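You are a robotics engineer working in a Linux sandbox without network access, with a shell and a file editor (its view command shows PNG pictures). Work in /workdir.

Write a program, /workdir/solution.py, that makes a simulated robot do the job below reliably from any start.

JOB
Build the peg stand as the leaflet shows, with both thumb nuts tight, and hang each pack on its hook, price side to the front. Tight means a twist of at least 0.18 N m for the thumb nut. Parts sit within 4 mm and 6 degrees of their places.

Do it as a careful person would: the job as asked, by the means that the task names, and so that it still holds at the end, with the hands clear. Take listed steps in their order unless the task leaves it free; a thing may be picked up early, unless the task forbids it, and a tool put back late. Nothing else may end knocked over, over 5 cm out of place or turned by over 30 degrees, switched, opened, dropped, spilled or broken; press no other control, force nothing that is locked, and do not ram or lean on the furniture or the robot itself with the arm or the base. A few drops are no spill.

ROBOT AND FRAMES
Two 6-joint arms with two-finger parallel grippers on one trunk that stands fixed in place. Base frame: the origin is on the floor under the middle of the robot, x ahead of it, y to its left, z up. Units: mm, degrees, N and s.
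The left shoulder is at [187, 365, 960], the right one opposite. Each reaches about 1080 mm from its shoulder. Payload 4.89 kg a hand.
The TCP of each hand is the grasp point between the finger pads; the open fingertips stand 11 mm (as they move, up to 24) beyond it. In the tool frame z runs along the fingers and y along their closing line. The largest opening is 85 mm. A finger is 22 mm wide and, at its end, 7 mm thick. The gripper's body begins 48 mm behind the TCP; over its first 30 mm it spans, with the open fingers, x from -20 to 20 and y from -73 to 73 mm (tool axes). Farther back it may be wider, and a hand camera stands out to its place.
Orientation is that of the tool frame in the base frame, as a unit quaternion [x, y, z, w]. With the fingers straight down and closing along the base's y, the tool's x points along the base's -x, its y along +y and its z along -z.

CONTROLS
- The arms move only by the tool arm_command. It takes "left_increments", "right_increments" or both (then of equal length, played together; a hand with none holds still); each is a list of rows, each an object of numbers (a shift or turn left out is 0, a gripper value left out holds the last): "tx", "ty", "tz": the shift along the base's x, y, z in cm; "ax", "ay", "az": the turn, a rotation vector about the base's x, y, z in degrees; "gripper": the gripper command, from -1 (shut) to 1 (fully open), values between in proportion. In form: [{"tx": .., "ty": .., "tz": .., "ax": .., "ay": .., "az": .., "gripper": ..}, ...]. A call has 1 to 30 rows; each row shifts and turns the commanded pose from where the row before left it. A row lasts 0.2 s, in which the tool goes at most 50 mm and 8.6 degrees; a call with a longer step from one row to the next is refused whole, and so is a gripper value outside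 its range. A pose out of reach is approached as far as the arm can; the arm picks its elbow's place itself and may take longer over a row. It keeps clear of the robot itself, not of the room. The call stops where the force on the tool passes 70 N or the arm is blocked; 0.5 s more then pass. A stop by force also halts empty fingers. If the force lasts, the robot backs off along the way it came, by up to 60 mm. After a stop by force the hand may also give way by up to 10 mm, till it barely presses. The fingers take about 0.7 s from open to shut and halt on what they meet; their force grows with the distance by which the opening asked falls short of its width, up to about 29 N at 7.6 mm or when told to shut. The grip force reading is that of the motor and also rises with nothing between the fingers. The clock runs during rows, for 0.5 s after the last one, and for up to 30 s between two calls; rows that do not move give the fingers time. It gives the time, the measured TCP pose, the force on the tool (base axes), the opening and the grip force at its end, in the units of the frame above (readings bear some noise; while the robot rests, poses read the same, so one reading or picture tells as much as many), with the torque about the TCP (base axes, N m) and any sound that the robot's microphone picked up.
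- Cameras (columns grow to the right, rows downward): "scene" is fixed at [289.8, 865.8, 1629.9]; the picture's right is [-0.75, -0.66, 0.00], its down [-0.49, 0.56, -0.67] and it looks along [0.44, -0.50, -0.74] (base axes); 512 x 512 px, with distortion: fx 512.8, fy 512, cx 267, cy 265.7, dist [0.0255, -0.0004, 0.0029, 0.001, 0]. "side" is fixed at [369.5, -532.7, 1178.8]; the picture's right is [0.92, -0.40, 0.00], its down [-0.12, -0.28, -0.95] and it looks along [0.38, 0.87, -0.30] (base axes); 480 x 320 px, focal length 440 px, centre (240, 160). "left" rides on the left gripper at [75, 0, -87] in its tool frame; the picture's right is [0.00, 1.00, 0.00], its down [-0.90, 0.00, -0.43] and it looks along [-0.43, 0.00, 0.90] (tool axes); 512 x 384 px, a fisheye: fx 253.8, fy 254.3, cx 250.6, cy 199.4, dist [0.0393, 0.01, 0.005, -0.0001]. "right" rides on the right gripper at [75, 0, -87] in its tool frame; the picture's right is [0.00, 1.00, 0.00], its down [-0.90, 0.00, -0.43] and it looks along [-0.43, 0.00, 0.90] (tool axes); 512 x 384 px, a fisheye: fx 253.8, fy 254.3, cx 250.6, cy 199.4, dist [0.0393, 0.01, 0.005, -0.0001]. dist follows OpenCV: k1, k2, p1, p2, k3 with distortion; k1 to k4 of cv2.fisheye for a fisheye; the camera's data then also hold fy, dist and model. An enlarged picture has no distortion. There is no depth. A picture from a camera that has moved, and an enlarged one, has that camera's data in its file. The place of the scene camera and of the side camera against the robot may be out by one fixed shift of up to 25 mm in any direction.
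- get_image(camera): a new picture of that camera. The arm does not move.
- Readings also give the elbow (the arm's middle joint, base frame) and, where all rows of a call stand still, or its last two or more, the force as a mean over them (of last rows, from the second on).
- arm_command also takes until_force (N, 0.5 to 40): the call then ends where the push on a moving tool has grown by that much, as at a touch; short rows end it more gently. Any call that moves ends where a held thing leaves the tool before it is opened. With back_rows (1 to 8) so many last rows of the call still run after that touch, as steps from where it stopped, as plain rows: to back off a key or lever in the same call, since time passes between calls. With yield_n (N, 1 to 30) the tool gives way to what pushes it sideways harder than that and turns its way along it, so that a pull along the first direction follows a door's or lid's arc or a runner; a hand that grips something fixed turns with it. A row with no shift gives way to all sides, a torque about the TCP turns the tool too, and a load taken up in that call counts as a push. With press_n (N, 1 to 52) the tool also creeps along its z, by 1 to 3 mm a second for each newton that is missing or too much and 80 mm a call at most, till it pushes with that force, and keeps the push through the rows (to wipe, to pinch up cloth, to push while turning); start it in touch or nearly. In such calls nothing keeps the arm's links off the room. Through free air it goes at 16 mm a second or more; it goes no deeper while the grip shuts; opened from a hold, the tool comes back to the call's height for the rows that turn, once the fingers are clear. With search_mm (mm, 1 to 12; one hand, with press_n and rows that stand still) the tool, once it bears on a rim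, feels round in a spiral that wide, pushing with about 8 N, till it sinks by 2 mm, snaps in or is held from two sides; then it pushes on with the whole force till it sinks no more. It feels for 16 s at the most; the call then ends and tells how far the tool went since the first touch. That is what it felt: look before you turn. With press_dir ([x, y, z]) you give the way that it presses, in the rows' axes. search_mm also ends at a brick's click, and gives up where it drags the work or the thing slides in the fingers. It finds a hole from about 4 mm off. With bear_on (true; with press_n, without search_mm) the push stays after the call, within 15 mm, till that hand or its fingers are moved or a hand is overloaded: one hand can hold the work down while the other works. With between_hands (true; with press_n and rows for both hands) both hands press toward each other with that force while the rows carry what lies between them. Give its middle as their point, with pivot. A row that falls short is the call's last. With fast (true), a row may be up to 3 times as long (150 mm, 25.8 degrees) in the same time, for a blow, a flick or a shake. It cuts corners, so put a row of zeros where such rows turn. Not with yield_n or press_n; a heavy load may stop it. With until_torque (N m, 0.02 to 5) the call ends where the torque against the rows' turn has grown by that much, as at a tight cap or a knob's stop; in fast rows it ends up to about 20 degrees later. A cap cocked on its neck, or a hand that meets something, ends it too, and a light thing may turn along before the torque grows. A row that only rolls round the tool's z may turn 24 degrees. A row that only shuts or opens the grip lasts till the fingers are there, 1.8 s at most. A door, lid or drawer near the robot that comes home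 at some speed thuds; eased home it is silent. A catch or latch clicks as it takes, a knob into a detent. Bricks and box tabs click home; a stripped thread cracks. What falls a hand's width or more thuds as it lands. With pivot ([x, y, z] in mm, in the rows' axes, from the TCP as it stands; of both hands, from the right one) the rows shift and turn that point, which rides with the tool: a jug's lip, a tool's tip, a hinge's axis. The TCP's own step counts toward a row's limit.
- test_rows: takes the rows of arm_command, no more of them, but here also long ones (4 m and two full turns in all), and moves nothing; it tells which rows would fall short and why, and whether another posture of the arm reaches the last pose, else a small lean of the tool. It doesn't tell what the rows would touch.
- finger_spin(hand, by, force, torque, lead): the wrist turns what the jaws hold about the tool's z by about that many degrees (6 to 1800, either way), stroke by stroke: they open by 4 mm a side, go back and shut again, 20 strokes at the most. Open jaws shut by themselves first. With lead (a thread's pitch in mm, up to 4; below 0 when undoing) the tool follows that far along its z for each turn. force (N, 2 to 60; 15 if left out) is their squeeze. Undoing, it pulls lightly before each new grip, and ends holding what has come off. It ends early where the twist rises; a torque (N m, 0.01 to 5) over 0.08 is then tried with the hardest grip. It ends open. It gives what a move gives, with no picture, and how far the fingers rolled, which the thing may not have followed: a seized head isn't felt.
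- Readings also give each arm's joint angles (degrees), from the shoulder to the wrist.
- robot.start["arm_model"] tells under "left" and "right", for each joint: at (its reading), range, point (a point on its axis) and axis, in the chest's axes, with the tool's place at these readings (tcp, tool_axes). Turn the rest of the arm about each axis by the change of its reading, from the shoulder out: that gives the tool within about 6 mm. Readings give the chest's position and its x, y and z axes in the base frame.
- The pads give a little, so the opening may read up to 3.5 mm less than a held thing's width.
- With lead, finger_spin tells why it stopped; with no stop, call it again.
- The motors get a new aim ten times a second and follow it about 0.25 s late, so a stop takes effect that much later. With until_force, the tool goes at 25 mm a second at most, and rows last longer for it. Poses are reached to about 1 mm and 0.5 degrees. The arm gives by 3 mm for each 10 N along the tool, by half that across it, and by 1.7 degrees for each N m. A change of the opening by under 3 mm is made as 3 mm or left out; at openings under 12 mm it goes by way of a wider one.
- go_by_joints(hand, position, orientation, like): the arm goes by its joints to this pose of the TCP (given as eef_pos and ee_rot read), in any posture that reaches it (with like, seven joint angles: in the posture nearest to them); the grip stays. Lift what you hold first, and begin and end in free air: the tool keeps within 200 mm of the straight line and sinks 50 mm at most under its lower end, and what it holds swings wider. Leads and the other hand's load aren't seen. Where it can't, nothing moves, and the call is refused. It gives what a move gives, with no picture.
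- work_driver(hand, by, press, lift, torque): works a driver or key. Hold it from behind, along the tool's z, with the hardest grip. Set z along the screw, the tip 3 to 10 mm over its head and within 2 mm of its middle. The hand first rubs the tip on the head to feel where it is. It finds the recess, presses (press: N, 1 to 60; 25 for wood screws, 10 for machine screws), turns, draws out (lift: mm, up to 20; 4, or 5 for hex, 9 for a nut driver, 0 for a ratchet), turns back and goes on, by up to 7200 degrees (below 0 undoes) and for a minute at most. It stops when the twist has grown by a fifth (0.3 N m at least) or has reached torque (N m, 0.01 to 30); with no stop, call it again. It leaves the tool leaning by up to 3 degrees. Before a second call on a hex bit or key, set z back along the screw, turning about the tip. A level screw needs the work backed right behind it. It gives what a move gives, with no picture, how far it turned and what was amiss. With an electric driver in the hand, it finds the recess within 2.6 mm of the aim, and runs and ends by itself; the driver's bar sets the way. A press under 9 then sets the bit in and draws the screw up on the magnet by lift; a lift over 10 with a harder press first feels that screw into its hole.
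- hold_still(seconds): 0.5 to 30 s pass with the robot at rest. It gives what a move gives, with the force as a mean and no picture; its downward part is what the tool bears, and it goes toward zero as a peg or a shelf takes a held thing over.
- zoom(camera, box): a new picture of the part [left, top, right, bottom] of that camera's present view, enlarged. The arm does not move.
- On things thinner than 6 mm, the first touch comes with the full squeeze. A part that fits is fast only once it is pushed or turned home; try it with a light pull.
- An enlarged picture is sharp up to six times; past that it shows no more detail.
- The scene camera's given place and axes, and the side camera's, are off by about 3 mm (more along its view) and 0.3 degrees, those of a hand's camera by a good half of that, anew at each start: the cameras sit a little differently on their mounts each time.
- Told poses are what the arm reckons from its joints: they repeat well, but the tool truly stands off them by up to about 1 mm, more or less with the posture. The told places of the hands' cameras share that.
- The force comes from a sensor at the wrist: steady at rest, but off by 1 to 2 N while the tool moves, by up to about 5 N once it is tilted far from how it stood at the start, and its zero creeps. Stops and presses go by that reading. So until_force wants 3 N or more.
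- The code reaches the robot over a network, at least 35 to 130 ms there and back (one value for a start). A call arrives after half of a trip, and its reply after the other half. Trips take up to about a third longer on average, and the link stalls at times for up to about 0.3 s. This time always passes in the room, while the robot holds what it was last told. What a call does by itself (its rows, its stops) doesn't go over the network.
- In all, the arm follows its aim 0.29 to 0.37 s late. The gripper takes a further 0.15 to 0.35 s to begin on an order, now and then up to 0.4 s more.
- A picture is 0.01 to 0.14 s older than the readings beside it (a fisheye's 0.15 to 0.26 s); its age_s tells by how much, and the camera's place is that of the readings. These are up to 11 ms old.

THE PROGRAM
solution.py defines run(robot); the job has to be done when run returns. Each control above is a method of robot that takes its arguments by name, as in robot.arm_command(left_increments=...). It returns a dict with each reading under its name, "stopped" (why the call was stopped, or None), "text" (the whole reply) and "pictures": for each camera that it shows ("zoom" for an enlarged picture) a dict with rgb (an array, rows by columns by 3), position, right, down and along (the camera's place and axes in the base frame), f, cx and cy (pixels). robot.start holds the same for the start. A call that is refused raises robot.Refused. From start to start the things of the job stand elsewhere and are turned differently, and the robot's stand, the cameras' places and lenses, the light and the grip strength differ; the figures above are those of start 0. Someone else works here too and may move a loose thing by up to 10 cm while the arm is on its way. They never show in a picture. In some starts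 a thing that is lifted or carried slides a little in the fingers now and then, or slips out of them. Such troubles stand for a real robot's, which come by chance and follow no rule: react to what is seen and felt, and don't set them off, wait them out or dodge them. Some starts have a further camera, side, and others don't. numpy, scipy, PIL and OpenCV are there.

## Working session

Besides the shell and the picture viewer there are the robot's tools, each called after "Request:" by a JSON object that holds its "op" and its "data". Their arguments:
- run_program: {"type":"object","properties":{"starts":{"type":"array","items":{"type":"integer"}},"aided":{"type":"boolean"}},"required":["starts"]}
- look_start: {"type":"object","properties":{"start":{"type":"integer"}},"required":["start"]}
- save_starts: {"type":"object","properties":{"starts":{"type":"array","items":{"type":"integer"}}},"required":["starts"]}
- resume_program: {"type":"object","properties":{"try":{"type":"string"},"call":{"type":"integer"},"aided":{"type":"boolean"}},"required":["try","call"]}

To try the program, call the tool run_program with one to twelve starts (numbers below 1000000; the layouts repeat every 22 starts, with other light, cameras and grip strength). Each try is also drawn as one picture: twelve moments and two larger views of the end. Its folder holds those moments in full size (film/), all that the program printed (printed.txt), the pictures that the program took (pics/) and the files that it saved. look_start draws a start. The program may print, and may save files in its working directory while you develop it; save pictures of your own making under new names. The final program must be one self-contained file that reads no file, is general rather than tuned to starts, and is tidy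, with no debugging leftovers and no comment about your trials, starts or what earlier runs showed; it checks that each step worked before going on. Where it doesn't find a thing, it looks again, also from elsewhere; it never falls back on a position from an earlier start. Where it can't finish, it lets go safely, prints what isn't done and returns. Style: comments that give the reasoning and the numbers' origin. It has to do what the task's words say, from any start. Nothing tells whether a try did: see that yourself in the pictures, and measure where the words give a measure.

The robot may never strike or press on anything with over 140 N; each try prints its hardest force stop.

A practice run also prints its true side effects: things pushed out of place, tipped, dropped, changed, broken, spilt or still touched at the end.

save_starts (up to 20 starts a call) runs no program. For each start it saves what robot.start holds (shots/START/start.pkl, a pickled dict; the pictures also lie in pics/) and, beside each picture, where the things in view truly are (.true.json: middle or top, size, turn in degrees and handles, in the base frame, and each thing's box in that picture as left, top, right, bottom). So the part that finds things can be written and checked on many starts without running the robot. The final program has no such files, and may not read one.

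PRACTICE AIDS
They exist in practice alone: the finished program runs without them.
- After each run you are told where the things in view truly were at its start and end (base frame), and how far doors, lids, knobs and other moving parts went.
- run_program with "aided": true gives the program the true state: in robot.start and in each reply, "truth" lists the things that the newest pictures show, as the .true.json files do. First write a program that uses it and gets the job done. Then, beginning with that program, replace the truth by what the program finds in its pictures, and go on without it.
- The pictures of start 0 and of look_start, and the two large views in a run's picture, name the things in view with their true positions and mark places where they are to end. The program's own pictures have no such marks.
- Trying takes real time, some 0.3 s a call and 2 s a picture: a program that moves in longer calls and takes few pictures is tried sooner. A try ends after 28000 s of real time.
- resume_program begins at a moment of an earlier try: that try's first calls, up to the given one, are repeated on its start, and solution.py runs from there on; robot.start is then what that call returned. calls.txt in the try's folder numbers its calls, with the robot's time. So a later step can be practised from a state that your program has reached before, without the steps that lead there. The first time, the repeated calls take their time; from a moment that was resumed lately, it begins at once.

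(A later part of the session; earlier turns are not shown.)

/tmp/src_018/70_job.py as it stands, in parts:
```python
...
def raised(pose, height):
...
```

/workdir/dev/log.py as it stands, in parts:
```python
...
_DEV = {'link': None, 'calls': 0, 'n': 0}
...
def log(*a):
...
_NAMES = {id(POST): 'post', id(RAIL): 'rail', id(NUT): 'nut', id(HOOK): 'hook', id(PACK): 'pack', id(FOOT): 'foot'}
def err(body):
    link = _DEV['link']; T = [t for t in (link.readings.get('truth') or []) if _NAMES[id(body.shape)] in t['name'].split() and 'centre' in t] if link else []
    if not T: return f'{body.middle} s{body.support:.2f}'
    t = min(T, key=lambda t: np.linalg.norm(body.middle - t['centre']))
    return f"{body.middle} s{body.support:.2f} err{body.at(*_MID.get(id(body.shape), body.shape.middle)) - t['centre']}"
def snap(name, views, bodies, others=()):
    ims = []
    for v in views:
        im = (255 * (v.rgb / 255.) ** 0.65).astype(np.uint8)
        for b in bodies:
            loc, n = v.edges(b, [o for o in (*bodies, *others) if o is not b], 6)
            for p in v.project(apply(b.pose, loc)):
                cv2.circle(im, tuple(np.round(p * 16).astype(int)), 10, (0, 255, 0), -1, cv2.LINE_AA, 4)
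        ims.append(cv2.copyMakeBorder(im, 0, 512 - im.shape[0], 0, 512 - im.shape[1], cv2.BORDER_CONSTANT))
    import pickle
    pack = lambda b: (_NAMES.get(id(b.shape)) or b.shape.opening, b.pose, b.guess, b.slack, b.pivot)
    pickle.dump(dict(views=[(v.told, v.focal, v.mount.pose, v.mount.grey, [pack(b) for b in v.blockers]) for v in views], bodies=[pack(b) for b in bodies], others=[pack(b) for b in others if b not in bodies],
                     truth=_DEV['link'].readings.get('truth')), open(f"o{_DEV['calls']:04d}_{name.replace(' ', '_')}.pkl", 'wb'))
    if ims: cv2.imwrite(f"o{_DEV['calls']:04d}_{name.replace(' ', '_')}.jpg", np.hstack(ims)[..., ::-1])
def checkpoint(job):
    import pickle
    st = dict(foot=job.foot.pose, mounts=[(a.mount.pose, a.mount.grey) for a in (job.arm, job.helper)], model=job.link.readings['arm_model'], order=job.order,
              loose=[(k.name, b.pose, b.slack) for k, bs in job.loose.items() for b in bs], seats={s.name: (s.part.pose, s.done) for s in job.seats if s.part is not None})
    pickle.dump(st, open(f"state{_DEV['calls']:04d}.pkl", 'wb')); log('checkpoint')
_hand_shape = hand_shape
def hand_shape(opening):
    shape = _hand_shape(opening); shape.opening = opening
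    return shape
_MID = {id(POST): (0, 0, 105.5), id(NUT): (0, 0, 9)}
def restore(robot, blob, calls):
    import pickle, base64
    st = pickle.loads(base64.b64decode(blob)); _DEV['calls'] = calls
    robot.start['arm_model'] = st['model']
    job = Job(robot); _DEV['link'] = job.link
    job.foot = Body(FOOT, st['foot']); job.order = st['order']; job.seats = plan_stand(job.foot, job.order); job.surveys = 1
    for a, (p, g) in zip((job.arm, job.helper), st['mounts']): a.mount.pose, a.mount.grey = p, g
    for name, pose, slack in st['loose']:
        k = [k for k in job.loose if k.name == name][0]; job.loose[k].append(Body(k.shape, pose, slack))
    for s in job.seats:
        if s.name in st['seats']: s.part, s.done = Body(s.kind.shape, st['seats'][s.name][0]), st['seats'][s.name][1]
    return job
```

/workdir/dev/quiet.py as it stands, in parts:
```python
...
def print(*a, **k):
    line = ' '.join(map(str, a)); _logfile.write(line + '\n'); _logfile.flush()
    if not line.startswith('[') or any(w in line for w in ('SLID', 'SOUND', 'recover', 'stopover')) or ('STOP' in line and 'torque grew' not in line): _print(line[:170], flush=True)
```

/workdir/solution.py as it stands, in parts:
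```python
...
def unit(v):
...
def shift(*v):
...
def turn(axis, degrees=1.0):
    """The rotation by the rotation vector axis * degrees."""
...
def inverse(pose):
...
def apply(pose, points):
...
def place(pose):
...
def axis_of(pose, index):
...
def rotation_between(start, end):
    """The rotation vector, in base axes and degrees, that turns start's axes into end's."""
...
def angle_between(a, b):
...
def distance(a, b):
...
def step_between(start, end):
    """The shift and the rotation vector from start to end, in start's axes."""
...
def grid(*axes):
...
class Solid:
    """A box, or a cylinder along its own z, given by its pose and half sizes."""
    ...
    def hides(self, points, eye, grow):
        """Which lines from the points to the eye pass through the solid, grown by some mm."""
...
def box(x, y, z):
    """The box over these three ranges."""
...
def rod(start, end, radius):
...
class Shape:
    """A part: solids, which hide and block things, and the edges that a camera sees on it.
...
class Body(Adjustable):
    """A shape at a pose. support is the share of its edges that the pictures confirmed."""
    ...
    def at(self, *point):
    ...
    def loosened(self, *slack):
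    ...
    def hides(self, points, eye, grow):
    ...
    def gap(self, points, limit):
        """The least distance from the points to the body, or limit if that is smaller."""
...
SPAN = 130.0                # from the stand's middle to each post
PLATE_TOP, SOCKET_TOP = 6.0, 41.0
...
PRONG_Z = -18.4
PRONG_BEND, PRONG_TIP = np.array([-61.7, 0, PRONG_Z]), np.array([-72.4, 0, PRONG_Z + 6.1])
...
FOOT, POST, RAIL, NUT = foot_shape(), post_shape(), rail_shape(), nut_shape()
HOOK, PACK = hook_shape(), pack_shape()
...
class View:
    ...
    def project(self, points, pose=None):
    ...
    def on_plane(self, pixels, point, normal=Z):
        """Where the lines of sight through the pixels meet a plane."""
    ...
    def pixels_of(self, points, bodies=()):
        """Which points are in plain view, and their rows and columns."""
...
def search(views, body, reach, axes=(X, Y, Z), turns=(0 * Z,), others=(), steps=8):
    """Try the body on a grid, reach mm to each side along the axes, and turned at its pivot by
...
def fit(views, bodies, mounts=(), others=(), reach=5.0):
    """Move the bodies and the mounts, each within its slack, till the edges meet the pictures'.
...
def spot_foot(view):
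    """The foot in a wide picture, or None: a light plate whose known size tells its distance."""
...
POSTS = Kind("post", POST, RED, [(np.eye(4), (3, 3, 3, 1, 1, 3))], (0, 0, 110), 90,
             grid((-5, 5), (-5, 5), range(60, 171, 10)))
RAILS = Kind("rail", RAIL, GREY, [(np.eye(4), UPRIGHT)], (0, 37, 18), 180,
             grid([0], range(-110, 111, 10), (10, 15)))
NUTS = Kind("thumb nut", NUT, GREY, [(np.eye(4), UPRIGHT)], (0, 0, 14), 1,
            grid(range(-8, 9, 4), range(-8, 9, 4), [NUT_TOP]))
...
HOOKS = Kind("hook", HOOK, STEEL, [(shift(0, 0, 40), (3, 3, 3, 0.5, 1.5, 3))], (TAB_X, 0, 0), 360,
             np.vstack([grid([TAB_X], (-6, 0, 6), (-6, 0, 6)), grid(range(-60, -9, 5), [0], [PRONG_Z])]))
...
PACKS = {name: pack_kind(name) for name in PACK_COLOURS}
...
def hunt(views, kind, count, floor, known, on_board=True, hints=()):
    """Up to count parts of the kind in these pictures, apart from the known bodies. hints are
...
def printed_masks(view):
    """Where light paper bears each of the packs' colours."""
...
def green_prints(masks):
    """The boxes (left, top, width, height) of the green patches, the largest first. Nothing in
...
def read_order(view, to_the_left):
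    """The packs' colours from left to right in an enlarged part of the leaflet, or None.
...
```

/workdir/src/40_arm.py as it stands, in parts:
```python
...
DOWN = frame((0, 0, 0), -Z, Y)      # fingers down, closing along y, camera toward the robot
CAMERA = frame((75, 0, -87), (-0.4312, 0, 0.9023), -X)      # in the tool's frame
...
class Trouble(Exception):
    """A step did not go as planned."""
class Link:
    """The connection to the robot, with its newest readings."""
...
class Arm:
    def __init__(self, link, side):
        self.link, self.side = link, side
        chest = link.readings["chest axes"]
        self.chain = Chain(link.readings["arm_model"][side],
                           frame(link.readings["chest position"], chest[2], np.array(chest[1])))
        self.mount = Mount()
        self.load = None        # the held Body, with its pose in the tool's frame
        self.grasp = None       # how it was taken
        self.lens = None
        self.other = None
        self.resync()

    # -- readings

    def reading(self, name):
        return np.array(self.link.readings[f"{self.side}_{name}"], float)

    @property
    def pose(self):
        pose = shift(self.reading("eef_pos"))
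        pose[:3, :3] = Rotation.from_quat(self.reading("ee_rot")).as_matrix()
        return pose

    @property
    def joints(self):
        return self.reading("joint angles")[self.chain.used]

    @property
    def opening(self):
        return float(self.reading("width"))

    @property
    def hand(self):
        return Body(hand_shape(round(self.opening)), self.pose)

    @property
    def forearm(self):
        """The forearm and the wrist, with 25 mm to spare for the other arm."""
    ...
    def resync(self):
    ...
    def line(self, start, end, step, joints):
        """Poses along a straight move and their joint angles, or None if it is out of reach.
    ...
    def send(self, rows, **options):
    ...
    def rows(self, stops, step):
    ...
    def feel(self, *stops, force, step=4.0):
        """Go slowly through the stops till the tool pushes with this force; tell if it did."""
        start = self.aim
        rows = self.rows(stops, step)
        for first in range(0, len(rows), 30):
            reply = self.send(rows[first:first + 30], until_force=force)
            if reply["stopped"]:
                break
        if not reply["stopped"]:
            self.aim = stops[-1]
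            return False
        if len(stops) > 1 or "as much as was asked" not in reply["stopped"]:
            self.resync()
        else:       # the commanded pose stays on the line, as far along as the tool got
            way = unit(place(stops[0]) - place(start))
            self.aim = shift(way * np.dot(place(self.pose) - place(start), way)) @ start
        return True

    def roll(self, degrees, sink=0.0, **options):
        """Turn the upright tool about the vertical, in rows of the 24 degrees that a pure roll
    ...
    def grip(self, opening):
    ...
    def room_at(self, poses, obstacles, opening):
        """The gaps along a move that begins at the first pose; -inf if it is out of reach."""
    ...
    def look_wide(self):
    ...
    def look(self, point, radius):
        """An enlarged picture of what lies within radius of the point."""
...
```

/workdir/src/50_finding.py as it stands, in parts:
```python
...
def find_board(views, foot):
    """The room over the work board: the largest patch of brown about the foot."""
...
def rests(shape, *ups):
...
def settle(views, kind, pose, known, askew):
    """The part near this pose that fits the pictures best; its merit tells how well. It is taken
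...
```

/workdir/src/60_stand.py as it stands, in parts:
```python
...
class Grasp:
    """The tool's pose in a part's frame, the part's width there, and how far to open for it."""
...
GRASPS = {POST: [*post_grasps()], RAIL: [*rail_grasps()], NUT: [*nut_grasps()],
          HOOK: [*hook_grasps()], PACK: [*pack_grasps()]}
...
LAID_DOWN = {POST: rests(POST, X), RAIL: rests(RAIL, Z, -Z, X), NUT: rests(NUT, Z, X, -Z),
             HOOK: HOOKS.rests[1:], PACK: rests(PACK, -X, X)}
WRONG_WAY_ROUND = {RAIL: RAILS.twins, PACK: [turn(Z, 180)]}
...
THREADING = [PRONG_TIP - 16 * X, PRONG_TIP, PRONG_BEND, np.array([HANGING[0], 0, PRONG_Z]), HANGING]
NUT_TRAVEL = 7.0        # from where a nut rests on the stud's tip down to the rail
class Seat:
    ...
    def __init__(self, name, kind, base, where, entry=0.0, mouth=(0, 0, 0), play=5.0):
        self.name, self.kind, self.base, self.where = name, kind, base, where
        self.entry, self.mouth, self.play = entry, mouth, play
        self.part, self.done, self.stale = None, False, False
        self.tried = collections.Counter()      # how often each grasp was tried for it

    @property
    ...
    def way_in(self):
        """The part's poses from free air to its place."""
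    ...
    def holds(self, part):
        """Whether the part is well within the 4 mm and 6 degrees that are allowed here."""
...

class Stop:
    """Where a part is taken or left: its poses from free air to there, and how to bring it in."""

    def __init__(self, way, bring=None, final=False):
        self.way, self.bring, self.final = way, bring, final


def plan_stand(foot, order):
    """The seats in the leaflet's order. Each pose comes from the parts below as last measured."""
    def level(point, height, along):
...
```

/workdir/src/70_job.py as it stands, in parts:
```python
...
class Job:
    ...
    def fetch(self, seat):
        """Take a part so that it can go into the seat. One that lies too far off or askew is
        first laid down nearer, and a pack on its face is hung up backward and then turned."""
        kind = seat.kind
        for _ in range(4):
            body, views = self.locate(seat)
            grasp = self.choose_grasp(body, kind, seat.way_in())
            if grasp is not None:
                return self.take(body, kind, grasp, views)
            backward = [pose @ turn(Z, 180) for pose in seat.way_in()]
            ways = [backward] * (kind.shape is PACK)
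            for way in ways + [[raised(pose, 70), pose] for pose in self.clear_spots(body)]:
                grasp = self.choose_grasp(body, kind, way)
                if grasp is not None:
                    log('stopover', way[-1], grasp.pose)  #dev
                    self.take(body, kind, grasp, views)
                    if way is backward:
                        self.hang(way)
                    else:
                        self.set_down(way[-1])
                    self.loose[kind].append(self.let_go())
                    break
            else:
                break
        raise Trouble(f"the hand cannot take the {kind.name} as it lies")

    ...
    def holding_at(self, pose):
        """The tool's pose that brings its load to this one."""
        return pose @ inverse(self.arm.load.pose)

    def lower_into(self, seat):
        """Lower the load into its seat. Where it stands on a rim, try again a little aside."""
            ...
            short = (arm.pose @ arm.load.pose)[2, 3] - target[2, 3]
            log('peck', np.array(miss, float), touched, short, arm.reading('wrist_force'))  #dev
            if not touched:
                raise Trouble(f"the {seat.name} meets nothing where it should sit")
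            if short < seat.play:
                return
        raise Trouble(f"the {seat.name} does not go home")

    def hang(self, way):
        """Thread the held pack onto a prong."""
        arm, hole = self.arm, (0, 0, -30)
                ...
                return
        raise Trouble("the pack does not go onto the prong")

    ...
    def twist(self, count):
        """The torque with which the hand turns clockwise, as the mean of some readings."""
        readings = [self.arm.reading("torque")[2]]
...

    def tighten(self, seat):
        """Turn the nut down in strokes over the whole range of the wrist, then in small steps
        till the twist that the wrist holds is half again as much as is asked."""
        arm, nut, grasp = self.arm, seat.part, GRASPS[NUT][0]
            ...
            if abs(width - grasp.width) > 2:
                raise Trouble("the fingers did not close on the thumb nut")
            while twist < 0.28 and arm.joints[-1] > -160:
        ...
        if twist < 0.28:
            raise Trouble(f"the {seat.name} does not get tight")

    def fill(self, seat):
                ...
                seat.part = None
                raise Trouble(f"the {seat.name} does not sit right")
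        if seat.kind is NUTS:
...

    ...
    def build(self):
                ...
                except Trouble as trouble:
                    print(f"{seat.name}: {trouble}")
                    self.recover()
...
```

```bash
cd /workdir; python3 - <<'E'
p='src/40_arm.py'; s=open(p).read()
s=s.replace('''    @property
    def hand(self):
        return Body(hand_shape(round(self.opening)), self.pose)
''','''    @property
    def gripping(self):
        """Whether the opening is that of the grasp. The pads give by up to a tenth of it."""
        return -max(1, self.grasp.width / 10) < self.opening - self.grasp.width < 2

    @property
    def hand(self):
        return Body(hand_shape(round(self.opening)), self.pose)

    @property
    def held(self):
        return Body(self.load.shape, self.pose @ self.load.pose)
''')
s=s.replace('''        if len(stops) > 1 or "as much as was asked" not in reply["stopped"]:
            self.resync()
        else:       # the commanded pose stays on the line, as far along as the tool got
            way = unit(place(stops[0]) - place(start))
            self.aim = shift(way * np.dot(place(self.pose) - place(start), way)) @ start
        return True
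''','''        self.resync()
        if "as much as was asked" not in reply["stopped"]:
            raise Trouble(f"a move {reply['stopped']}")
        if len(stops) == 1:     # the commanded pose stays on the line, as far as the tool got
            way = unit(place(stops[0]) - place(start))
            self.aim = shift(way * np.dot(place(self.pose) - place(start), way)) @ start
        return True
''')
s=s.replace("        start = self.aim\n        rows = self.rows(stops, step)\n        for first in range(0, len(rows), 30):\n            reply = self.send(rows[first:first + 30], until_force","        start, rows = self.aim, self.rows(stops, step)\n        for first in range(0, len(rows), 30):\n            reply = self.send(rows[first:first + 30], until_force")
open(p,'w').write(s)

p='src/60_stand.py'; s=open(p).read()
s=s.replace('''        self.part, self.done, self.stale = None, False, False
        self.tried = collections.Counter()      # how often each grasp was tried for it
''','''        self.part, self.done = None, False
        self.stale = False      # whether the part may have moved since it was last measured
        self.errand = None      # the Stop to which the part that is held for this seat goes next
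        self.origin = None      # the pose from which it was taken
        self.setbacks = 0
        self.failed = collections.Counter()     # how often each grasp has failed
''')
s=s.replace('''class Stop:
    """Where a part is taken or left: its poses from free air to there, and how to bring it in."""

    def __init__(self, way, bring=None, final=False):
        self.way, self.bring, self.final = way, bring, final
''','''class Stop:
    """Where a part is taken or left: its poses from free air to there, and how to bring it in."""

    def __init__(self, way, bring=None, final=False):
        self.way, self.bring, self.final = way, bring, final

    def turned(self, degrees):
        return Stop([pose @ turn(Z, degrees) for pose in self.way], self.bring, self.final)
''')
open(p,'w').write(s)
E
cat > src/70_survey.py <<'E'


# ----------------------------------------------------------------------------------------------
# Knowing what is where.
# ----------------------------------------------------------------------------------------------

SHOULDERS = {"left": np.array([187.0, 365, 960]), "right": np.array([187.0, -365, 960])}
CLEAR_HEIGHT = 150.0    # this far over its shoulder, a hand clears all that stands on the table
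# In the foot's frame: the table, the layer over it in which the parts' 40 mm high holders stand,
# and the room that the pictures of a survey cover.
TABLE = Shape([box((-400, 400), (-800, 800), (-60, 0))], spacing=400)
HOLDERS = Shape([box((-400, 400), (-800, 800), (-60, 50))], spacing=400)
SURVEYED = Shape([box((-280, 130), (-480, 480), (0, 250))], spacing=400)
# The big and plain parts come first, so that they are known where they hide the small ones.
SUPPLY = {POSTS: 2, **{kind: 1 for kind in PACKS.values()}, RAILS: 1, NUTS: 2, HOOKS: 3}
# Seen from close by, a true part has a merit of 0.4 to 0.8; a chance fit seldom reaches 0.35.
LIKELY, SURE = 0.35, 0.45


def vantage(point, azimuth, pitch, away):
    """A pose of the tool from which its camera sees the point beside the fingers."""
    return shift(point) @ turn(Z, azimuth) @ turn(Y, -pitch) @ DOWN @ shift(-30, 0, -away)


class Workplace:
    """The two arms, and what their cameras have shown. The left one works, the right one watches."""

    def __init__(self, robot):
        self.link = Link(robot)
        self.arm, self.helper = Arm(self.link, "left"), Arm(self.link, "right")
        self.arm.other, self.helper.other = self.helper, self.arm
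        self.foot, self.board, self.order, self.seats = None, None, None, []
        self.loose = {}         # for each kind, where its loose parts may be, the likeliest first
        self.strays = set()     # the kinds of which a part may lie in any way
        self.surveys = 0

    def missing(self, kind):
        """How many parts of the kind are neither in the stand nor in the hand."""
        return SUPPLY[kind] - sum(seat.kind is kind and bool(seat.part or seat.errand)
                                  for seat in self.seats)

    def stand(self):
        return [self.foot, *(seat.part for seat in self.seats if seat.part)]

    def bodies(self, *but):
        loose = [body for kind, found in self.loose.items() for body in found[:self.missing(kind)]]
        return [body for body in self.stand() + loose if body not in but]

    # -- moving about

    def obstacles(self, arm):
        return [Body(HOLDERS, self.foot.pose), arm.other.hand, arm.other.forearm, *self.bodies()]

    def travel(self, goal, opening=None, arm=None):
        arm = arm or self.arm
        arm.travel(goal, self.obstacles(arm), opening)

    def free(self, pose, arm=None):
        arm = arm or self.arm
        return arm.room_at([pose], self.obstacles(arm), arm.opening).min() > 10

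    def park(self, arm):
        rest = shift(SHOULDERS[arm.side] + (300, 0, CLEAR_HEIGHT)) @ DOWN
        if distance(arm.pose, rest) < 5:
            return
        if self.foot is None:
            arm.move(raised(arm.aim, max(0, rest[2, 3] - arm.aim[2, 3])), rest)
        else:
            self.travel(rest, arm=arm)

    def watch(self, arm, body, poses):
        """Bring the arm to the first of the poses, or to a later one from which less of the body
        is hidden. Tells if any was free."""
        skin = apply(body.pose, body.shape.skin[::5])
        others = [arm.other.hand, *self.bodies(body)]
        hidden = [np.any([other.hides(skin, place(pose @ CAMERA), 0) for other in others],
                         axis=0).mean() for pose in poses]
        for index in np.argsort(hidden + 0.3 * np.linspace(0, 1, len(poses)) ** 0.5):
            if self.free(poses[index], arm):
                self.travel(poses[index], arm=arm)
                return True
        return False

    # -- getting to know the table

    def find_foot(self):
        self.park(self.arm)
        for ahead, aside in ((590, 0), (520, -200), (520, 200), (420, 0), (420, -400)):
            self.arm.move(shift(SHOULDERS["left"] + (ahead, aside, CLEAR_HEIGHT)) @ DOWN)
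            foot = spot_foot(self.arm.look_wide())
            if foot is not None:
                return foot
        raise Trouble("the foot of the stand is not to be seen")

    def survey(self):
        """Six overlapping pictures of the board; each new survey takes them from other angles."""
        views, yaw = [], (0, 35, -35)[self.surveys % 3]
        self.surveys += 1
        for ahead, aside in ((-85, 0), (-85, 260), (-230, 260), (-230, 0), (-230, -260), (-85, -260)):
            pose = (self.foot.pose @ shift(ahead, aside, 360) @ turn(Y, -15 * (ahead < -100))
                    @ turn(Z, yaw) @ DOWN)
            if self.free(pose):
                self.travel(pose)
                views.append(self.arm.look(self.foot.at(-65, aside, 0), 215))
        snap('survey', views, self.stand())  #dev
        return views

    def follow_stand(self, views):
        """The foot is a loose thing too. If it was moved, what is built on it has gone along."""
        foot = self.foot.loosened(3, 3, 0, 0, 0, 1)
        search(views, foot, 100, (X, Y), np.outer(range(-30, 31, 3), Z), steps=24)
        foot.guess = foot.pose
        if fit(views, [foot], reach=8) > 0.4 and distance(foot.pose, self.foot.pose) > 2:
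            log('FOOT MOVED', foot.pose, foot.support)  #dev
            move = foot.pose @ inverse(self.foot.pose)
            for body in self.stand():
                body.pose = move @ body.pose

    def take_stock(self, views, wanted=None, region=None):
        """Find the loose parts: as they come, or in any way they may lie if some are missing."""
        self.loose = {}
        for kind in filter(self.missing, SUPPLY):
            # A part that slipped over its seat may have fallen into it.
            hints = [pose for seat in self.seats if seat.kind is kind is wanted and not seat.part
                     and seat.ready and seat.setbacks for pose in seat.way_in()[1:]]
            count, known = self.missing(kind), self.bodies()
            if kind not in self.strays:
                found = hunt(views, kind, count, kind.rests[:1], self.board, known, hints)
                if sum(body.merit > LIKELY for body in found) < (count if kind is wanted else 1):
                    self.strays.add(kind)
            if kind in self.strays:
                found = hunt(views, kind, count, kind.rests, region or self.board, known, hints)
            self.loose[kind] = found
            log('stock', kind.name, 'STRAY' * (kind in self.strays), *[err(b) + ';' for b in found])  #dev

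    def calibrate(self):
        """Learn how the camera sits on the hand by looking at the sockets from many sides: rolls
        tell its place across the tool, and leans its place along it."""
        left, right = (self.foot.pose @ shift(0, y, SOCKET_TOP) for y in (SPAN, -SPAN))
        sights = [(left, turn(Z, yaw), away) for yaw, away in (
            (0, 140), (90, 140), (170, 140), (170, 45), (90, 45), (0, 45), (-90, 45), (-90, 140))]
        sights += [(socket, turn(Z, azimuth) @ turn(Y, -28), 90)
                   for socket, azimuth in ((left, -80), (left, -40), (left, 40), (right, 80),
                                           (right, 40), (right, -40))]
        sights += [(right, np.eye(4), 140), (right, np.eye(4), 45)]
        views = []
        for socket, attitude, away in sights:
            pose = socket @ attitude @ DOWN @ shift(0, 0, -away)
            if self.free(pose):
                self.travel(pose)
                views.append(self.arm.look(place(socket), 35))
        self.foot = self.foot.loosened(3, 3, 3, 0.05, 0.05, 1)
        fit(views, [self.foot], [self.arm.mount], reach=22)
        if fit(views, [self.foot], [self.arm.mount], reach=8) < 0.4:
            raise Trouble("the camera could not be calibrated on the foot")
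        log('calibrated', len(views), self.foot.pose, self.foot.support, self.arm.mount.pose)  #dev

    def read_leaflet(self):
        """The leaflet leans behind the foot. Green specks in it are enlarged till one proves to
        be the middle of the row of packs."""
        for aside in (0, 120, -120):
            self.travel(self.foot.pose @ shift(0, aside, 300) @ turn(Y, -40) @ DOWN)
            sheet = self.foot.at(230, aside, 90)
            whole = self.arm.look(sheet, 280)
            for left, top, width, height in green_prints(printed_masks(whole)):
                speck = whole.on_plane((left + width / 2, top + height / 2), sheet,
                                       axis_of(whole.pose, 2))[0]
                view = self.arm.look(speck, 90)
                order = read_order(view, view.project(speck + axis_of(self.foot.pose, 1))
                                   - view.project(speck))
                if order is not None:
                    return order
        raise Trouble("the order of the packs could not be read from the leaflet")

    def prepare(self):
        self.park(self.helper)
        self.foot = self.find_foot()
        views, self.arm.mount.pose = self.survey(), np.eye(4)
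        self.foot = self.foot.loosened(4, 4, 5, 0.05, 0.05, 1)
        fit(views, [self.foot], [self.arm.mount], reach=10)
        plate = apply(self.foot.pose, grid(range(-50, 10, 5), range(-100, 101, 10), [PLATE_TOP]))
        grey = np.median(np.vstack([view.rgb[view.pixels_of(plate)[1]] for view in views]), axis=0)
        self.arm.mount.grey = grey / grey.mean()
        self.board = find_board(views, self.foot)
        log('foot', self.foot.pose, self.foot.support, 'board', self.board.middle, self.board.shape.solids[0].half)  #dev
        self.take_stock(views)
        self.calibrate()
        self.order = self.read_leaflet()
        self.seats = plan_stand(self.foot, self.order)

    # -- looking closely

    def inspect(self, body):
        """Two pictures of a body from well apart."""
        views, radius = [], body.shape.radius + 15
        for side in (1, -1):
            poses = [vantage(body.middle, side * azimuth, pitch, max(120, radius + 45) + more)
                     for more, pitch, azimuth in itertools.product(
                         (0, 50, 110), (25, 40, 55, 10), (40, 20, 75, 120))]
            if self.watch(self.arm, body, poses):
                views.append(self.arm.look(body.middle, radius))
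        if not views:
            raise Trouble("the hand finds no place to look from")
        return views

    def examine(self, kind, lead):
        """The part of the kind that is at or near the lead, and the pictures of it."""
        body, known = lead, self.bodies(lead)
        for _ in range(2):      # once more if it was found off the pictures' middle
            views, middle = self.inspect(body), body.middle
            body = settle(views, kind, body.pose, known, False)
            if kind in self.strays or body.merit < SURE:
                near = Shape([rod(0 * Z, 250 * Z, kind.shape.radius + 10)], spacing=400)
                near = Body(near, shift(*middle[:2], self.foot.pose[2, 3]))
                body = max([body, *hunt(views, kind, 1, kind.rests, near, known, [body.pose])],
                           key=lambda found: found.merit)
            log('examined', kind.name, err(body))  #dev
            snap('inspect', views, [body], known)  #dev
            if body.merit < LIKELY or np.linalg.norm(body.middle - middle) < 20:
                break
        return body, views

    def locate(self, seat):
        """A loose part for the seat, measured closely, and the pictures of it. If it isn't where
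        it was, the whole board is surveyed anew, and after a few setbacks the table too."""
        kind = seat.kind
        for fresh in (False, True):
            if fresh:
                views = self.survey()
                self.follow_stand(views)
                self.take_stock(views, kind, Body(SURVEYED, self.foot.pose) if seat.setbacks > 2
                                else None)
            leads = self.loose.get(kind, [])
            for _ in range(min(len(leads), 4 if fresh else 1)):
                lead = min(leads[:self.missing(kind)], key=lambda b: distance(b.pose, seat.where()))
                body, views = self.examine(kind, lead)
                leads.remove(lead)
                if body.merit > LIKELY:
                    leads[:] = [body] + [other for other in leads
                                         if np.linalg.norm(other.middle - body.middle) > 20]
                    return body, views
        raise Trouble(f"no {kind.name} is to be seen")

    def check(self, seat):
        """Measure the part in a seat; tell if it sits right."""
        views = self.inspect(seat.part)
        part = settle(views, seat.kind, seat.part.pose, self.bodies(seat.part), False)
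        log('check', seat.name, seat.holds(part), step_between(seat.where(), part.pose), err(part))  #dev
        snap('check', views, [part], self.bodies(seat.part))  #dev
        seat.stale = False
        if part.merit > LIKELY:
            seat.part = part
        return part.merit > LIKELY and seat.holds(part)

    def call_helper(self):
        """The hand that holds a part sees it from one side only, and a card just edge-on. So the
        other hand watches from the front right; the stand tells exactly where its camera is."""
        held, stand = self.arm.held, [Body(body.shape, body.pose) for body in self.stand()]
        poses = [self.foot.pose @ vantage((-30, 0, 150), azimuth, pitch, away)
                 for away, pitch, azimuth in itertools.product((400, 480), (55, 40), (45, 70, 20))]
        if not self.watch(self.helper, held, poses):
            raise Trouble("the other hand finds no place to watch from")
        view = self.helper.look(self.foot.at(-30, 0, 110), 200)
        for reach in (8, 4):
            fit([view], stand, [self.helper.mount], [held], reach)
        log('helper', self.helper.pose, self.helper.mount.pose, [round(float(b.support), 2) for b in stand])  #dev
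        snap('helper', [view], stand, [held])  #dev
        if stand[0].support < 0.25:
            raise Trouble("the stand is not where it was")

    def measure_load(self, mouth):
        """Measure how the load sits in the fingers. They hold it on their middle plane, but it
        can slide in that plane and turn about their closing line."""
        arm, shape, others = self.arm, self.arm.load.shape, self.bodies()
        x, y, z = arm.pose[:3, :3].T
        near, far = (Body(shape, arm.held.pose, (0.7, 0.15, 0.7, 0.2, 1, 0.3),
                          inverse(arm.load.pose) @ shift(0, 0, 15)) for _ in range(2))
        views = [self.helper.look(near.middle, shape.radius + 25), arm.look(near.at(*mouth), 60)]
        # From one turn to the next, the far end of the load moves by 3 mm.
        step = np.degrees(3 / (np.linalg.norm(near.middle - place(arm.pose)) + shape.radius))
        search(views, far, 12, (x, z), np.outer(step * np.arange(-6, 7), y), others, 8)
        search(views, far, 3, (x, z), np.outer(step / 3 * np.arange(-3, 4), y), others, 6)
        far.guess = far.pose
        for body, reach in itertools.product((near, far), (8, 4)):
            fit(views, [body], others=others, reach=reach)
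        # A slide is believed only where it fits clearly better than none.
        held = far if far.support > near.support + 0.05 else near
        rel = lambda b: step_between(arm.pose @ arm.load.pose @ b.pivot, b.pose @ b.pivot)[[0, 2, 4]]  #dev
        log('in hand', 'SLID' * (held is far), rel(near), near.support, rel(far), far.support, err(held))  #dev
        snap('hand', views, [held], others)  #dev
        if held.support < 0.25:
            raise Trouble("the part is not to be seen in the hand")
        arm.load.pose = inverse(arm.pose) @ held.pose
E
git mv 2>/dev/null; rm src/70_job.py; cat > src/80_job.py <<'E'


# ----------------------------------------------------------------------------------------------
# The job.
# ----------------------------------------------------------------------------------------------

BACK = shift(0, 0, -60)     # from a grasp back along the tool into free air
PITCH = 1.25                # of the studs' M8 thread
TIGHT = 0.28                # N m: half again as much as is asked
PATIENCE = 6                # setbacks after which a seat is given up
# A picture that shows nothing of what is expected can upset the arithmetic too.
SETBACKS = (Trouble, ValueError, IndexError)


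class Job(Workplace):

    # -- planning

    def way_out(self, seat, part, tool):
        """The tool's poses that draw a part, both given by their poses, into free air."""
        for hook in [other.part for other in self.seats if other.kind is HOOKS and other.part]:
            x, y, z = apply(inverse(hook.pose), place(part))
            if seat.kind.shape is PACK and PRONG_TIP[0] < x < 0 and np.hypot(y, z - PRONG_Z) < 10:
                return [shift(hook.at(*point) - place(part)) @ tool for point in
                        [(max(x, PRONG_BEND[0]), 0, PRONG_Z), *THREADING[2::-1]]]
        # Only an upright part can stand in something; any other just has to clear the holders.
        lift = max(20, seat.entry + 8) if abs(part[2, 2]) > 0.95 else 20
        low = apply(part, seat.kind.shape.skin)[:, 2].min() + lift - self.foot.pose[2, 3]
        lifted = raised(tool, lift)
        return [lifted, lifted @ shift(0, 0, -max(0, 55 - low) / max(0.5, -tool[2, 2]))]

    def stopovers(self, seat, body, goal):
        """Where the body could be left to be taken anew: the wrong way round in its seat, or on
        the free strip of board before the foot."""
        for twin in WRONG_WAY_ROUND.get(body.shape, ()):
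            yield Stop([pose @ twin for pose in goal.way], goal.bring)
        for rest, yaw in itertools.product(LAID_DOWN[body.shape], range(0, 360, 45)):
            for aside in (-40, 50, -130, 130, -220):
                pose = self.foot.pose @ shift(-163, aside, 0) @ turn(Z, yaw) @ rest
                skin = apply(pose, body.shape.skin)
                if all(other.gap(skin, 9) > 4 for other in self.bodies(body)):
                    yield Stop([raised(pose, 70), pose], self.set_down)
                    break

    def plan(self, seat, body):
        """The grasp and the stop for the first leg of the body's easiest way into the seat, in as
        few legs as may be. The body is given that one of its like poses that goes with them."""
        arm, start = self.arm, Stop([body.pose])
        goal = Stop(seat.way_in(), self.hang if body.shape is PACK
                    else functools.partial(self.lower_into, seat), final=True)
        holders, obstacles = Body(HOLDERS, self.foot.pose), [Body(TABLE, self.foot.pose),
                                                             *self.bodies(body)]

        @functools.cache
        def spins(stop, grasp):
            """The part's like turns with which the tool doesn't point up, each after a cost that
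            grows with the wrist's twist, the cheapest first."""
            tools = {spin: stop.way[-1] @ turn(Z, spin) @ grasp.pose
                     for spin in range(0, 360, max(seat.kind.symmetry, 30))}
            return sorted((np.linalg.norm(rotation_between(DOWN, tool)) / 4, spin)
                          for spin, tool in tools.items() if tool[2, 2] < 0.05)

        @functools.cache
        def spin_at(stop, grasp):
            """The first of those with which the hand gets in and out, or None."""
            hand = hand_shape(grasp.opening).skin
            for _, spin in spins(stop, grasp):
                *way, tool = [pose @ turn(Z, spin) @ grasp.pose for pose in stop.way]
                if (all(other.gap(apply(tool, hand), 2) > 0.5 for other in obstacles)
                        and holders.gap(apply(tool @ BACK, hand), 2) > -8):
                    move = [tool @ BACK, tool, *(way[::-1] or self.way_out(seat, body.pose, tool))]
                    if arm.room_at(move, obstacles, grasp.opening).min() > 0.5:
                        return spin
            return None

        def leg(*ends):
            """The cost of the easiest grasp that serves at both stops, and that grasp."""
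            costs = {grasp: grasp.cost + 150 * seat.failed[grasp]
                     + sum(spins(end, grasp)[0][0] for end in ends)
                     for grasp in GRASPS[body.shape] if all(spins(end, grasp) for end in ends)}
            return next(((costs[grasp], grasp) for grasp in sorted(costs, key=costs.get)
                         if all(spin_at(end, grasp) is not None for end in ends)), (np.inf, None))

        to_go = {goal: 0}       # the stops that are as many legs from the seat, with their costs
        for _ in range(3):
            legs = {stop: leg(start, stop) for stop in to_go}
            stop = min(legs, key=lambda stop: legs[stop][0] + to_go[stop], default=None)
            if stop and (grasp := legs[stop][1]):
                log('plan', 'stopover' * (stop is not goal), GRASPS[body.shape].index(grasp), legs[stop][0], to_go[stop], stop.way[-1])  #dev
                spin, errand = spin_at(start, grasp), stop.turned(spin_at(stop, grasp))
                body.pose = body.pose @ turn(Z, spin)
                return grasp, errand
            if not any(spin_at(start, grasp) is not None for grasp in GRASPS[body.shape]):
                break
            stops = [*self.stopovers(seat, body, goal)]
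            to_go = {stop: cost for stop in stops if np.isfinite(cost := min(
                (leg(stop, nearer)[0] + rest for nearer, rest in to_go.items()), default=np.inf))}
        raise Trouble(f"the hand cannot take the {seat.kind.name} as it lies")

    # -- handling

    def take(self, seat, body, views):
        arm, name = self.arm, seat.kind.name
        grasp, errand = self.plan(seat, body)
        self.travel(body.pose @ grasp.pose @ BACK, grasp.opening)
        # The last look comes right before the grasp, in case the part was moved meanwhile.
        view, others = arm.look(body.middle, body.shape.radius + 10), self.bodies(body)
        refined = seat.kind.body(body.pose, 1)
        for reach in (8, 4):
            fit([*views, view], [refined], others=others, reach=reach)
        still_there = fit([view], [Body(body.shape, refined.pose)], others=others)
        log('hover', still_there, err(refined))  #dev
        snap('hover', [view], [refined], others)  #dev
        if still_there < 0.25:
            self.loose[seat.kind] = []
            raise Trouble(f"the {name} is no longer where it was")
        body.pose, arm.grasp, tool = refined.pose, grasp, refined.pose @ grasp.pose
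        seat.failed[grasp] += 1     # till it has lifted the part
        arm.move(tool @ BACK @ shift(0, 0, 15))
        if arm.feel(tool, force=5):
            raise Trouble(f"the fingers met something on their way to the {name}")
        arm.grip(0)
        log('gripped', arm.opening, tool)  #dev
        if not arm.gripping:
            raise Trouble(f"the fingers did not close on the {name}")
        load = Body(body.shape, inverse(arm.pose) @ body.pose)
        way = self.way_out(seat, body.pose, arm.aim)
        if arm.feel(*way, force=15):
            raise Trouble(f"the {name} is caught")
        seat.failed[grasp] -= 1
        self.loose[seat.kind].remove(body)
        arm.load, seat.errand, seat.origin = load, errand, body.pose

    def holding_at(self, pose):
        """The tool's pose that brings its load to this one."""
        return pose @ inverse(self.arm.load.pose)

    def lower_into(self, seat, way):
        """Lower the load into the seat. Where it stands on a rim, try again a little aside."""
        arm, home = self.arm, way[-1]
        self.travel(self.holding_at(way[0]))
        self.call_helper()
        self.measure_load(seat.mouth)
        arm.move(self.holding_at(raised(home, seat.entry + 5)), step=15)
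        self.measure_load(seat.mouth)
        for miss in [(0, 0)] + [radius * np.array([np.cos(angle), np.sin(angle)])
                                for radius in (1, 2) for angle in np.radians(range(0, 360, 60))]:
            target = shift(*miss, 0) @ home
            arm.move(self.holding_at(raised(target, seat.entry + 3)), step=10)
            touched = arm.feel(self.holding_at(raised(target, -4)), force=5, step=2.5)
            short = arm.held.pose[2, 3] - target[2, 3]
            log('peck', np.array(miss, float), touched, short, arm.reading('wrist_force'))  #dev
            if not touched:
                raise Trouble(f"the {seat.name} meets nothing where it should sit")
            if short < seat.play:
                return
        raise Trouble(f"the {seat.name} does not go home")

    def hang(self, way):
        """Thread the held pack onto a prong."""
        arm, hole = self.arm, (0, 0, -30)
        self.travel(self.holding_at(shift(0.8 * (place(way[0]) - place(way[1]))) @ way[0]))
        self.call_helper()
        self.measure_load(hole)
        for _ in range(3):
            arm.move(self.holding_at(way[0]), step=10)
            self.measure_load(hole)
            arm.move(self.holding_at(way[0]), step=10)
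            if not arm.feel(*map(self.holding_at, way[1:-1]), force=4, step=2.5):
                self.measure_load(hole)
                arm.move(self.holding_at(way[-1]), step=2)
                return
        raise Trouble("the pack does not go onto the prong")

    def set_down(self, way):
        self.travel(self.holding_at(way[0]))
        self.arm.feel(self.holding_at(raised(way[-1], -12)), force=4)

    def let_go(self, seat):
        """Open and draw back. The part counts as loose till it is seen to sit in its seat."""
        arm, body = self.arm, self.arm.held
        arm.grip(arm.grasp.opening)
        arm.load = arm.grasp = seat.errand = None
        self.loose.setdefault(seat.kind, []).insert(0, body)
        arm.move(arm.aim @ BACK, step=12)
        self.park(self.helper)

    def twist(self, count):
        """The torque with which the hand turns clockwise, as the mean of some readings."""
        readings = [self.arm.reading("torque")[2]]
        for _ in range(count - 1):
            self.arm.send([{}])
            readings.append(self.arm.reading("torque")[2])
        return np.mean(readings)

    def tighten(self, seat):
        """Turn the nut down in strokes over the whole range of the wrist, then in small steps
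        till the wrist holds the twist that counts as tight."""
        arm, grasp, down = self.arm, Grasp(GRASPS[NUT][0].pose, 30, 38), raised(seat.where(),
                                                                                -NUT_TRAVEL)
        tool, lowest = shift(place(seat.part.pose)) @ grasp.pose, (down @ grasp.pose)[2, 3]
        self.travel(raised(tool, 30), grasp.opening)
        arm.grasp = grasp
        if arm.feel(tool, force=5):
            raise Trouble("the fingers met something on their way to the thumb nut")
        zero, twist = self.twist(5), 0
        for _ in range(10):     # the thread takes six or seven
            arm.roll(165 - arm.joints[-1])
            arm.grip(0)
            if not arm.gripping:
                raise Trouble("the fingers did not close on the thumb nut")
            while twist < TIGHT and arm.joints[-1] > -160:
                left = arm.joints[-1] + 165
                if twist < 0.06 and arm.roll(-left, min(left * PITCH / 360, arm.aim[2, 3] - lowest),
                                             until_torque=0.1):
                    break
                # A stop by torque relaxes the wrist, and the twist then grows by 0.01 a degree.
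                arm.roll(-np.clip((TIGHT + 0.03 - twist) / 0.012, 3, 12))
                twist = self.twist(3) - zero
                log('  more', arm.joints[-1], twist)  #dev
            log('stroke', arm.opening, arm.joints[-1], place(arm.pose), arm.reading('wrist_force'))  #dev
            arm.grip(grasp.opening)
            if twist >= TIGHT:
                break
        arm.move(arm.aim @ BACK, step=20)
        arm.grasp = None
        for other in self.seats:        # the twist swings the rail and the other post a little
            other.stale = other.part is not None
        if twist < TIGHT:
            raise Trouble(f"the {seat.name} does not get tight")
        seat.part.pose = down
        if not self.check(seat) or seat.part.pose[2, 3] > down[2, 3] + 3:
            raise Trouble(f"the {seat.name} is not down on the rail")

    # -- one seat after the other

    def review(self, seat):
        """Measure a part anew. If it has left its seat it is to be fetched again, unless that
        cannot be since something rests on it."""
        if not self.check(seat) and not any(other.part for other in self.seats if seat in other.base):
            self.loose.setdefault(seat.kind, []).insert(0, seat.part)
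            seat.part, seat.done = None, False
            raise Trouble(f"the {seat.name} does not sit right")

    def fill(self, seat):
        for other in (*seat.base, seat):
            if other.stale and not seat.errand:
                self.review(other)
        for _ in range(4):      # legs of the part's way
            if seat.part:
                break
            if not seat.errand:
                body, views = self.locate(seat)
                if seat.holds(body):
                    seat.part = self.loose[seat.kind].pop(0)
                    break
                self.take(seat, body, views)
            errand = seat.errand
            errand.bring(errand.way)
            self.let_go(seat)
            if errand.final:
                seat.part = self.loose[seat.kind].pop(0)
                self.review(seat)
        if not seat.part:
            raise Trouble(f"the {seat.kind.name} does not come to lie so that it can be put in")
        if seat.kind is NUTS:
            self.tighten(seat)
        seat.done = True

    def recover(self, seat):
        """Bring the hand into free air. A part that it still holds is given a second try, and
        after that is put back, to begin afresh."""
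        arm = self.arm
        arm.send([{}] * 3)
        arm.resync()
        log('recover', arm.pose, arm.opening, bool(seat.errand), fallen(seat))  #dev
        if seat.errand and not arm.gripping:    # it may have struck other parts as it fell
            arm.load, seat.errand, self.loose = None, None, {}
        if seat.errand:
            arm.move(*self.way_out(seat, arm.held.pose, arm.aim), step=6)
        elif arm.grasp:
            arm.grip(arm.grasp.opening)
            if not self.free(arm.aim):
                arm.move(arm.aim @ BACK, step=12)
            arm.grasp = None
        self.park(self.helper)
        if seat.errand and seat.setbacks % 2 == 0:
            seat.failed[arm.grasp] += 1
            self.set_down([raised(seat.origin, 70), seat.origin])
            self.let_go(seat)
            self.loose = {}

    def set_back(self, seat, trouble):
        """Note a setback and recover from it; whatever was touched may have moved."""
        print(f"{seat.name}: {trouble}")
        trace(trouble)  #dev
        seat.setbacks += 1
        self.strays.add(seat.kind)
        for other in self.seats:
            other.stale = other.part is not None
        for _ in range(3):
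            try:
                return self.recover(seat)
            except SETBACKS as further:
                print(f"{seat.name}: {further}")
                trace(further)  #dev
        raise Trouble("the hand does not get free")

    def next_seat(self):
        """The first seat that is still to be filled; at last, the packs that may have been
        knocked off since they were hung."""
        seats = [seat for seat in self.seats if seat.setbacks < PATIENCE and seat.ready]
        return next(itertools.chain((seat for seat in seats if not seat.done),
                                    (seat for seat in seats if seat.stale and seat.kind.shape is PACK)),
                    None)

    def build(self):
        while seat := self.next_seat():
            try:
                self.fill(seat)
            except SETBACKS as trouble:
                self.set_back(seat, trouble)
            checkpoint(self)  #dev

    def finish(self):
        """Lower what the hand still holds till it rests on something, and take the hands away."""
        arm = self.arm
        arm.resync()
        for seat in self.seats:
            if seat.errand:
                arm.feel(raised(arm.aim, self.foot.pose[2, 3] - arm.aim[2, 3]), force=4)
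                self.let_go(seat)
        self.park(self.helper)
        self.park(arm)


def attempt(step):
    """Do a step; tell if it came to its end."""
    try:
        step()
    except SETBACKS as trouble:
        print(trouble)
        trace(trouble)  #dev
        return False
    return True


def run(robot):
    job = Job(robot)
    if any(attempt(job.prepare) for _ in range(3)):
        checkpoint(job)  #dev
        attempt(job.build)
    attempt(job.finish)
    left = [seat.name for seat in job.seats if not seat.done] if job.seats else ["the whole job"]
    print("Not done: " + ", ".join(left) if left else "The stand is built and the packs are hung.")
E
python3 - <<'E'
p='/workdir/dev/log.py'; s=open(p).read()
s=s[:s.index('def checkpoint(job):')]+'''def checkpoint(job):
    import pickle
    bodies = lambda bs: [(b.pose, b.merit) for b in bs]
    st = dict(foot=job.foot.pose, mounts=[(a.mount.pose, a.mount.grey) for a in (job.arm, job.helper)], model=job.link.readings['arm_model'], order=job.order,
              board=(job.board.pose, place(job.board.shape.solids[0].pose), job.board.shape.solids[0].half), strays=[k.name for k in job.strays], surveys=job.surveys,
              loose={k.name: bodies(bs) for k, bs in job.loose.items()},
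              seats={s.name: (s.part and s.part.pose, s.done, s.stale, s.setbacks) for s in job.seats})
    if not job.arm.load: pickle.dump(st, open(f"state{_DEV['calls']:04d}.pkl", 'wb')); log('checkpoint')
def trace(e):
    if not isinstance(e, Trouble):
        import traceback; print('TRACE', ' < '.join(f"{f.name}:{f.line}"[:70] for f in traceback.extract_tb(e.__traceback__)[::-1][:3]))
def fallen(seat):
    return [([int(v) for v in t['centre']], t['yaw'], t['tilt']) for t in _DEV['link'].readings.get('truth') or [] if 'yaw' in t and _NAMES[id(seat.kind.shape)] in t['name'].split()]
_hand_shape = hand_shape
def hand_shape(opening):
    shape = _hand_shape(opening); shape.opening = opening
    return shape
_MID = {id(POST): (0, 0, 105.5), id(NUT): (0, 0, 9)}
def load_state(job, st):
    K = {k.name: k for k in SUPPLY}
    job.foot = Body(FOOT, st['foot']); job.order = st['order']; job.seats = plan_stand(job.foot, job.order); job.surveys = st.get('surveys', 1)
    pose, mid, half = st.get('board', (st['foot'], (-65, 0, 125), (160, 440, 125)))
    job.board = Body(Shape([Solid(shift(mid), half)], spacing=400), pose); job.strays = {K[n] for n in st.get('strays', [])}
    for a, (p, g) in zip((job.arm, job.helper), st['mounts']): a.mount.pose, a.mount.grey = p, g
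    if isinstance(st['loose'], dict): job.loose = {K[n]: [Body(K[n].shape, p) for p, m in bs] for n, bs in st['loose'].items()}
    else:
        for n, p, _ in st['loose']: job.loose.setdefault(K[n], []).append(Body(K[n].shape, p))
    for s in job.seats:
        if s.name in st['seats']:
            p, s.done, s.stale, s.setbacks = (*st['seats'][s.name], False, 0)[:4]; s.part = None if p is None else Body(s.kind.shape, p)
    return job
def restore(robot, blob, calls):
    import pickle, base64
    st = pickle.loads(base64.b64decode(blob)); _DEV['calls'] = calls
    robot.start['arm_model'] = st['model']
    job = Job(robot); _DEV['link'] = job.link
    return load_state(job, st)
'''
s=s.replace("""    if not T: return f'{body.middle} s{body.support:.2f}'""","""    if not T: return f'{body.middle} m{body.merit:.2f} s{body.support:.2f}'""").replace("""f"{body.middle} s{body.support:.2f} err""","""f"{body.middle} m{body.merit:.2f} s{body.support:.2f} t{angle_between(axis_of(body.pose, 2), Z):.0f}/{t.get('tilt')} err""")
s=s.replace("pack = lambda b: (_NAMES.get(id(b.shape)) or b.shape.opening,","pack = lambda b: (_NAMES.get(id(b.shape)) or getattr(b.shape, 'opening', 85),")
open(p,'w').write(s)
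p='/workdir/dev/quiet.py'; s=open(p).read()
s=s.replace("('SLID', 'SOUND', 'recover', 'stopover')","('SLID', 'SOUND', 'stopover', 'FOOT')")
open(p,'w').write(s)
E
dev/build.sh dev dev/quiet.py; python3 -m pyflakes solution.py 2>&1 | head
```

```text
python3.13: No module named pyflakes
```

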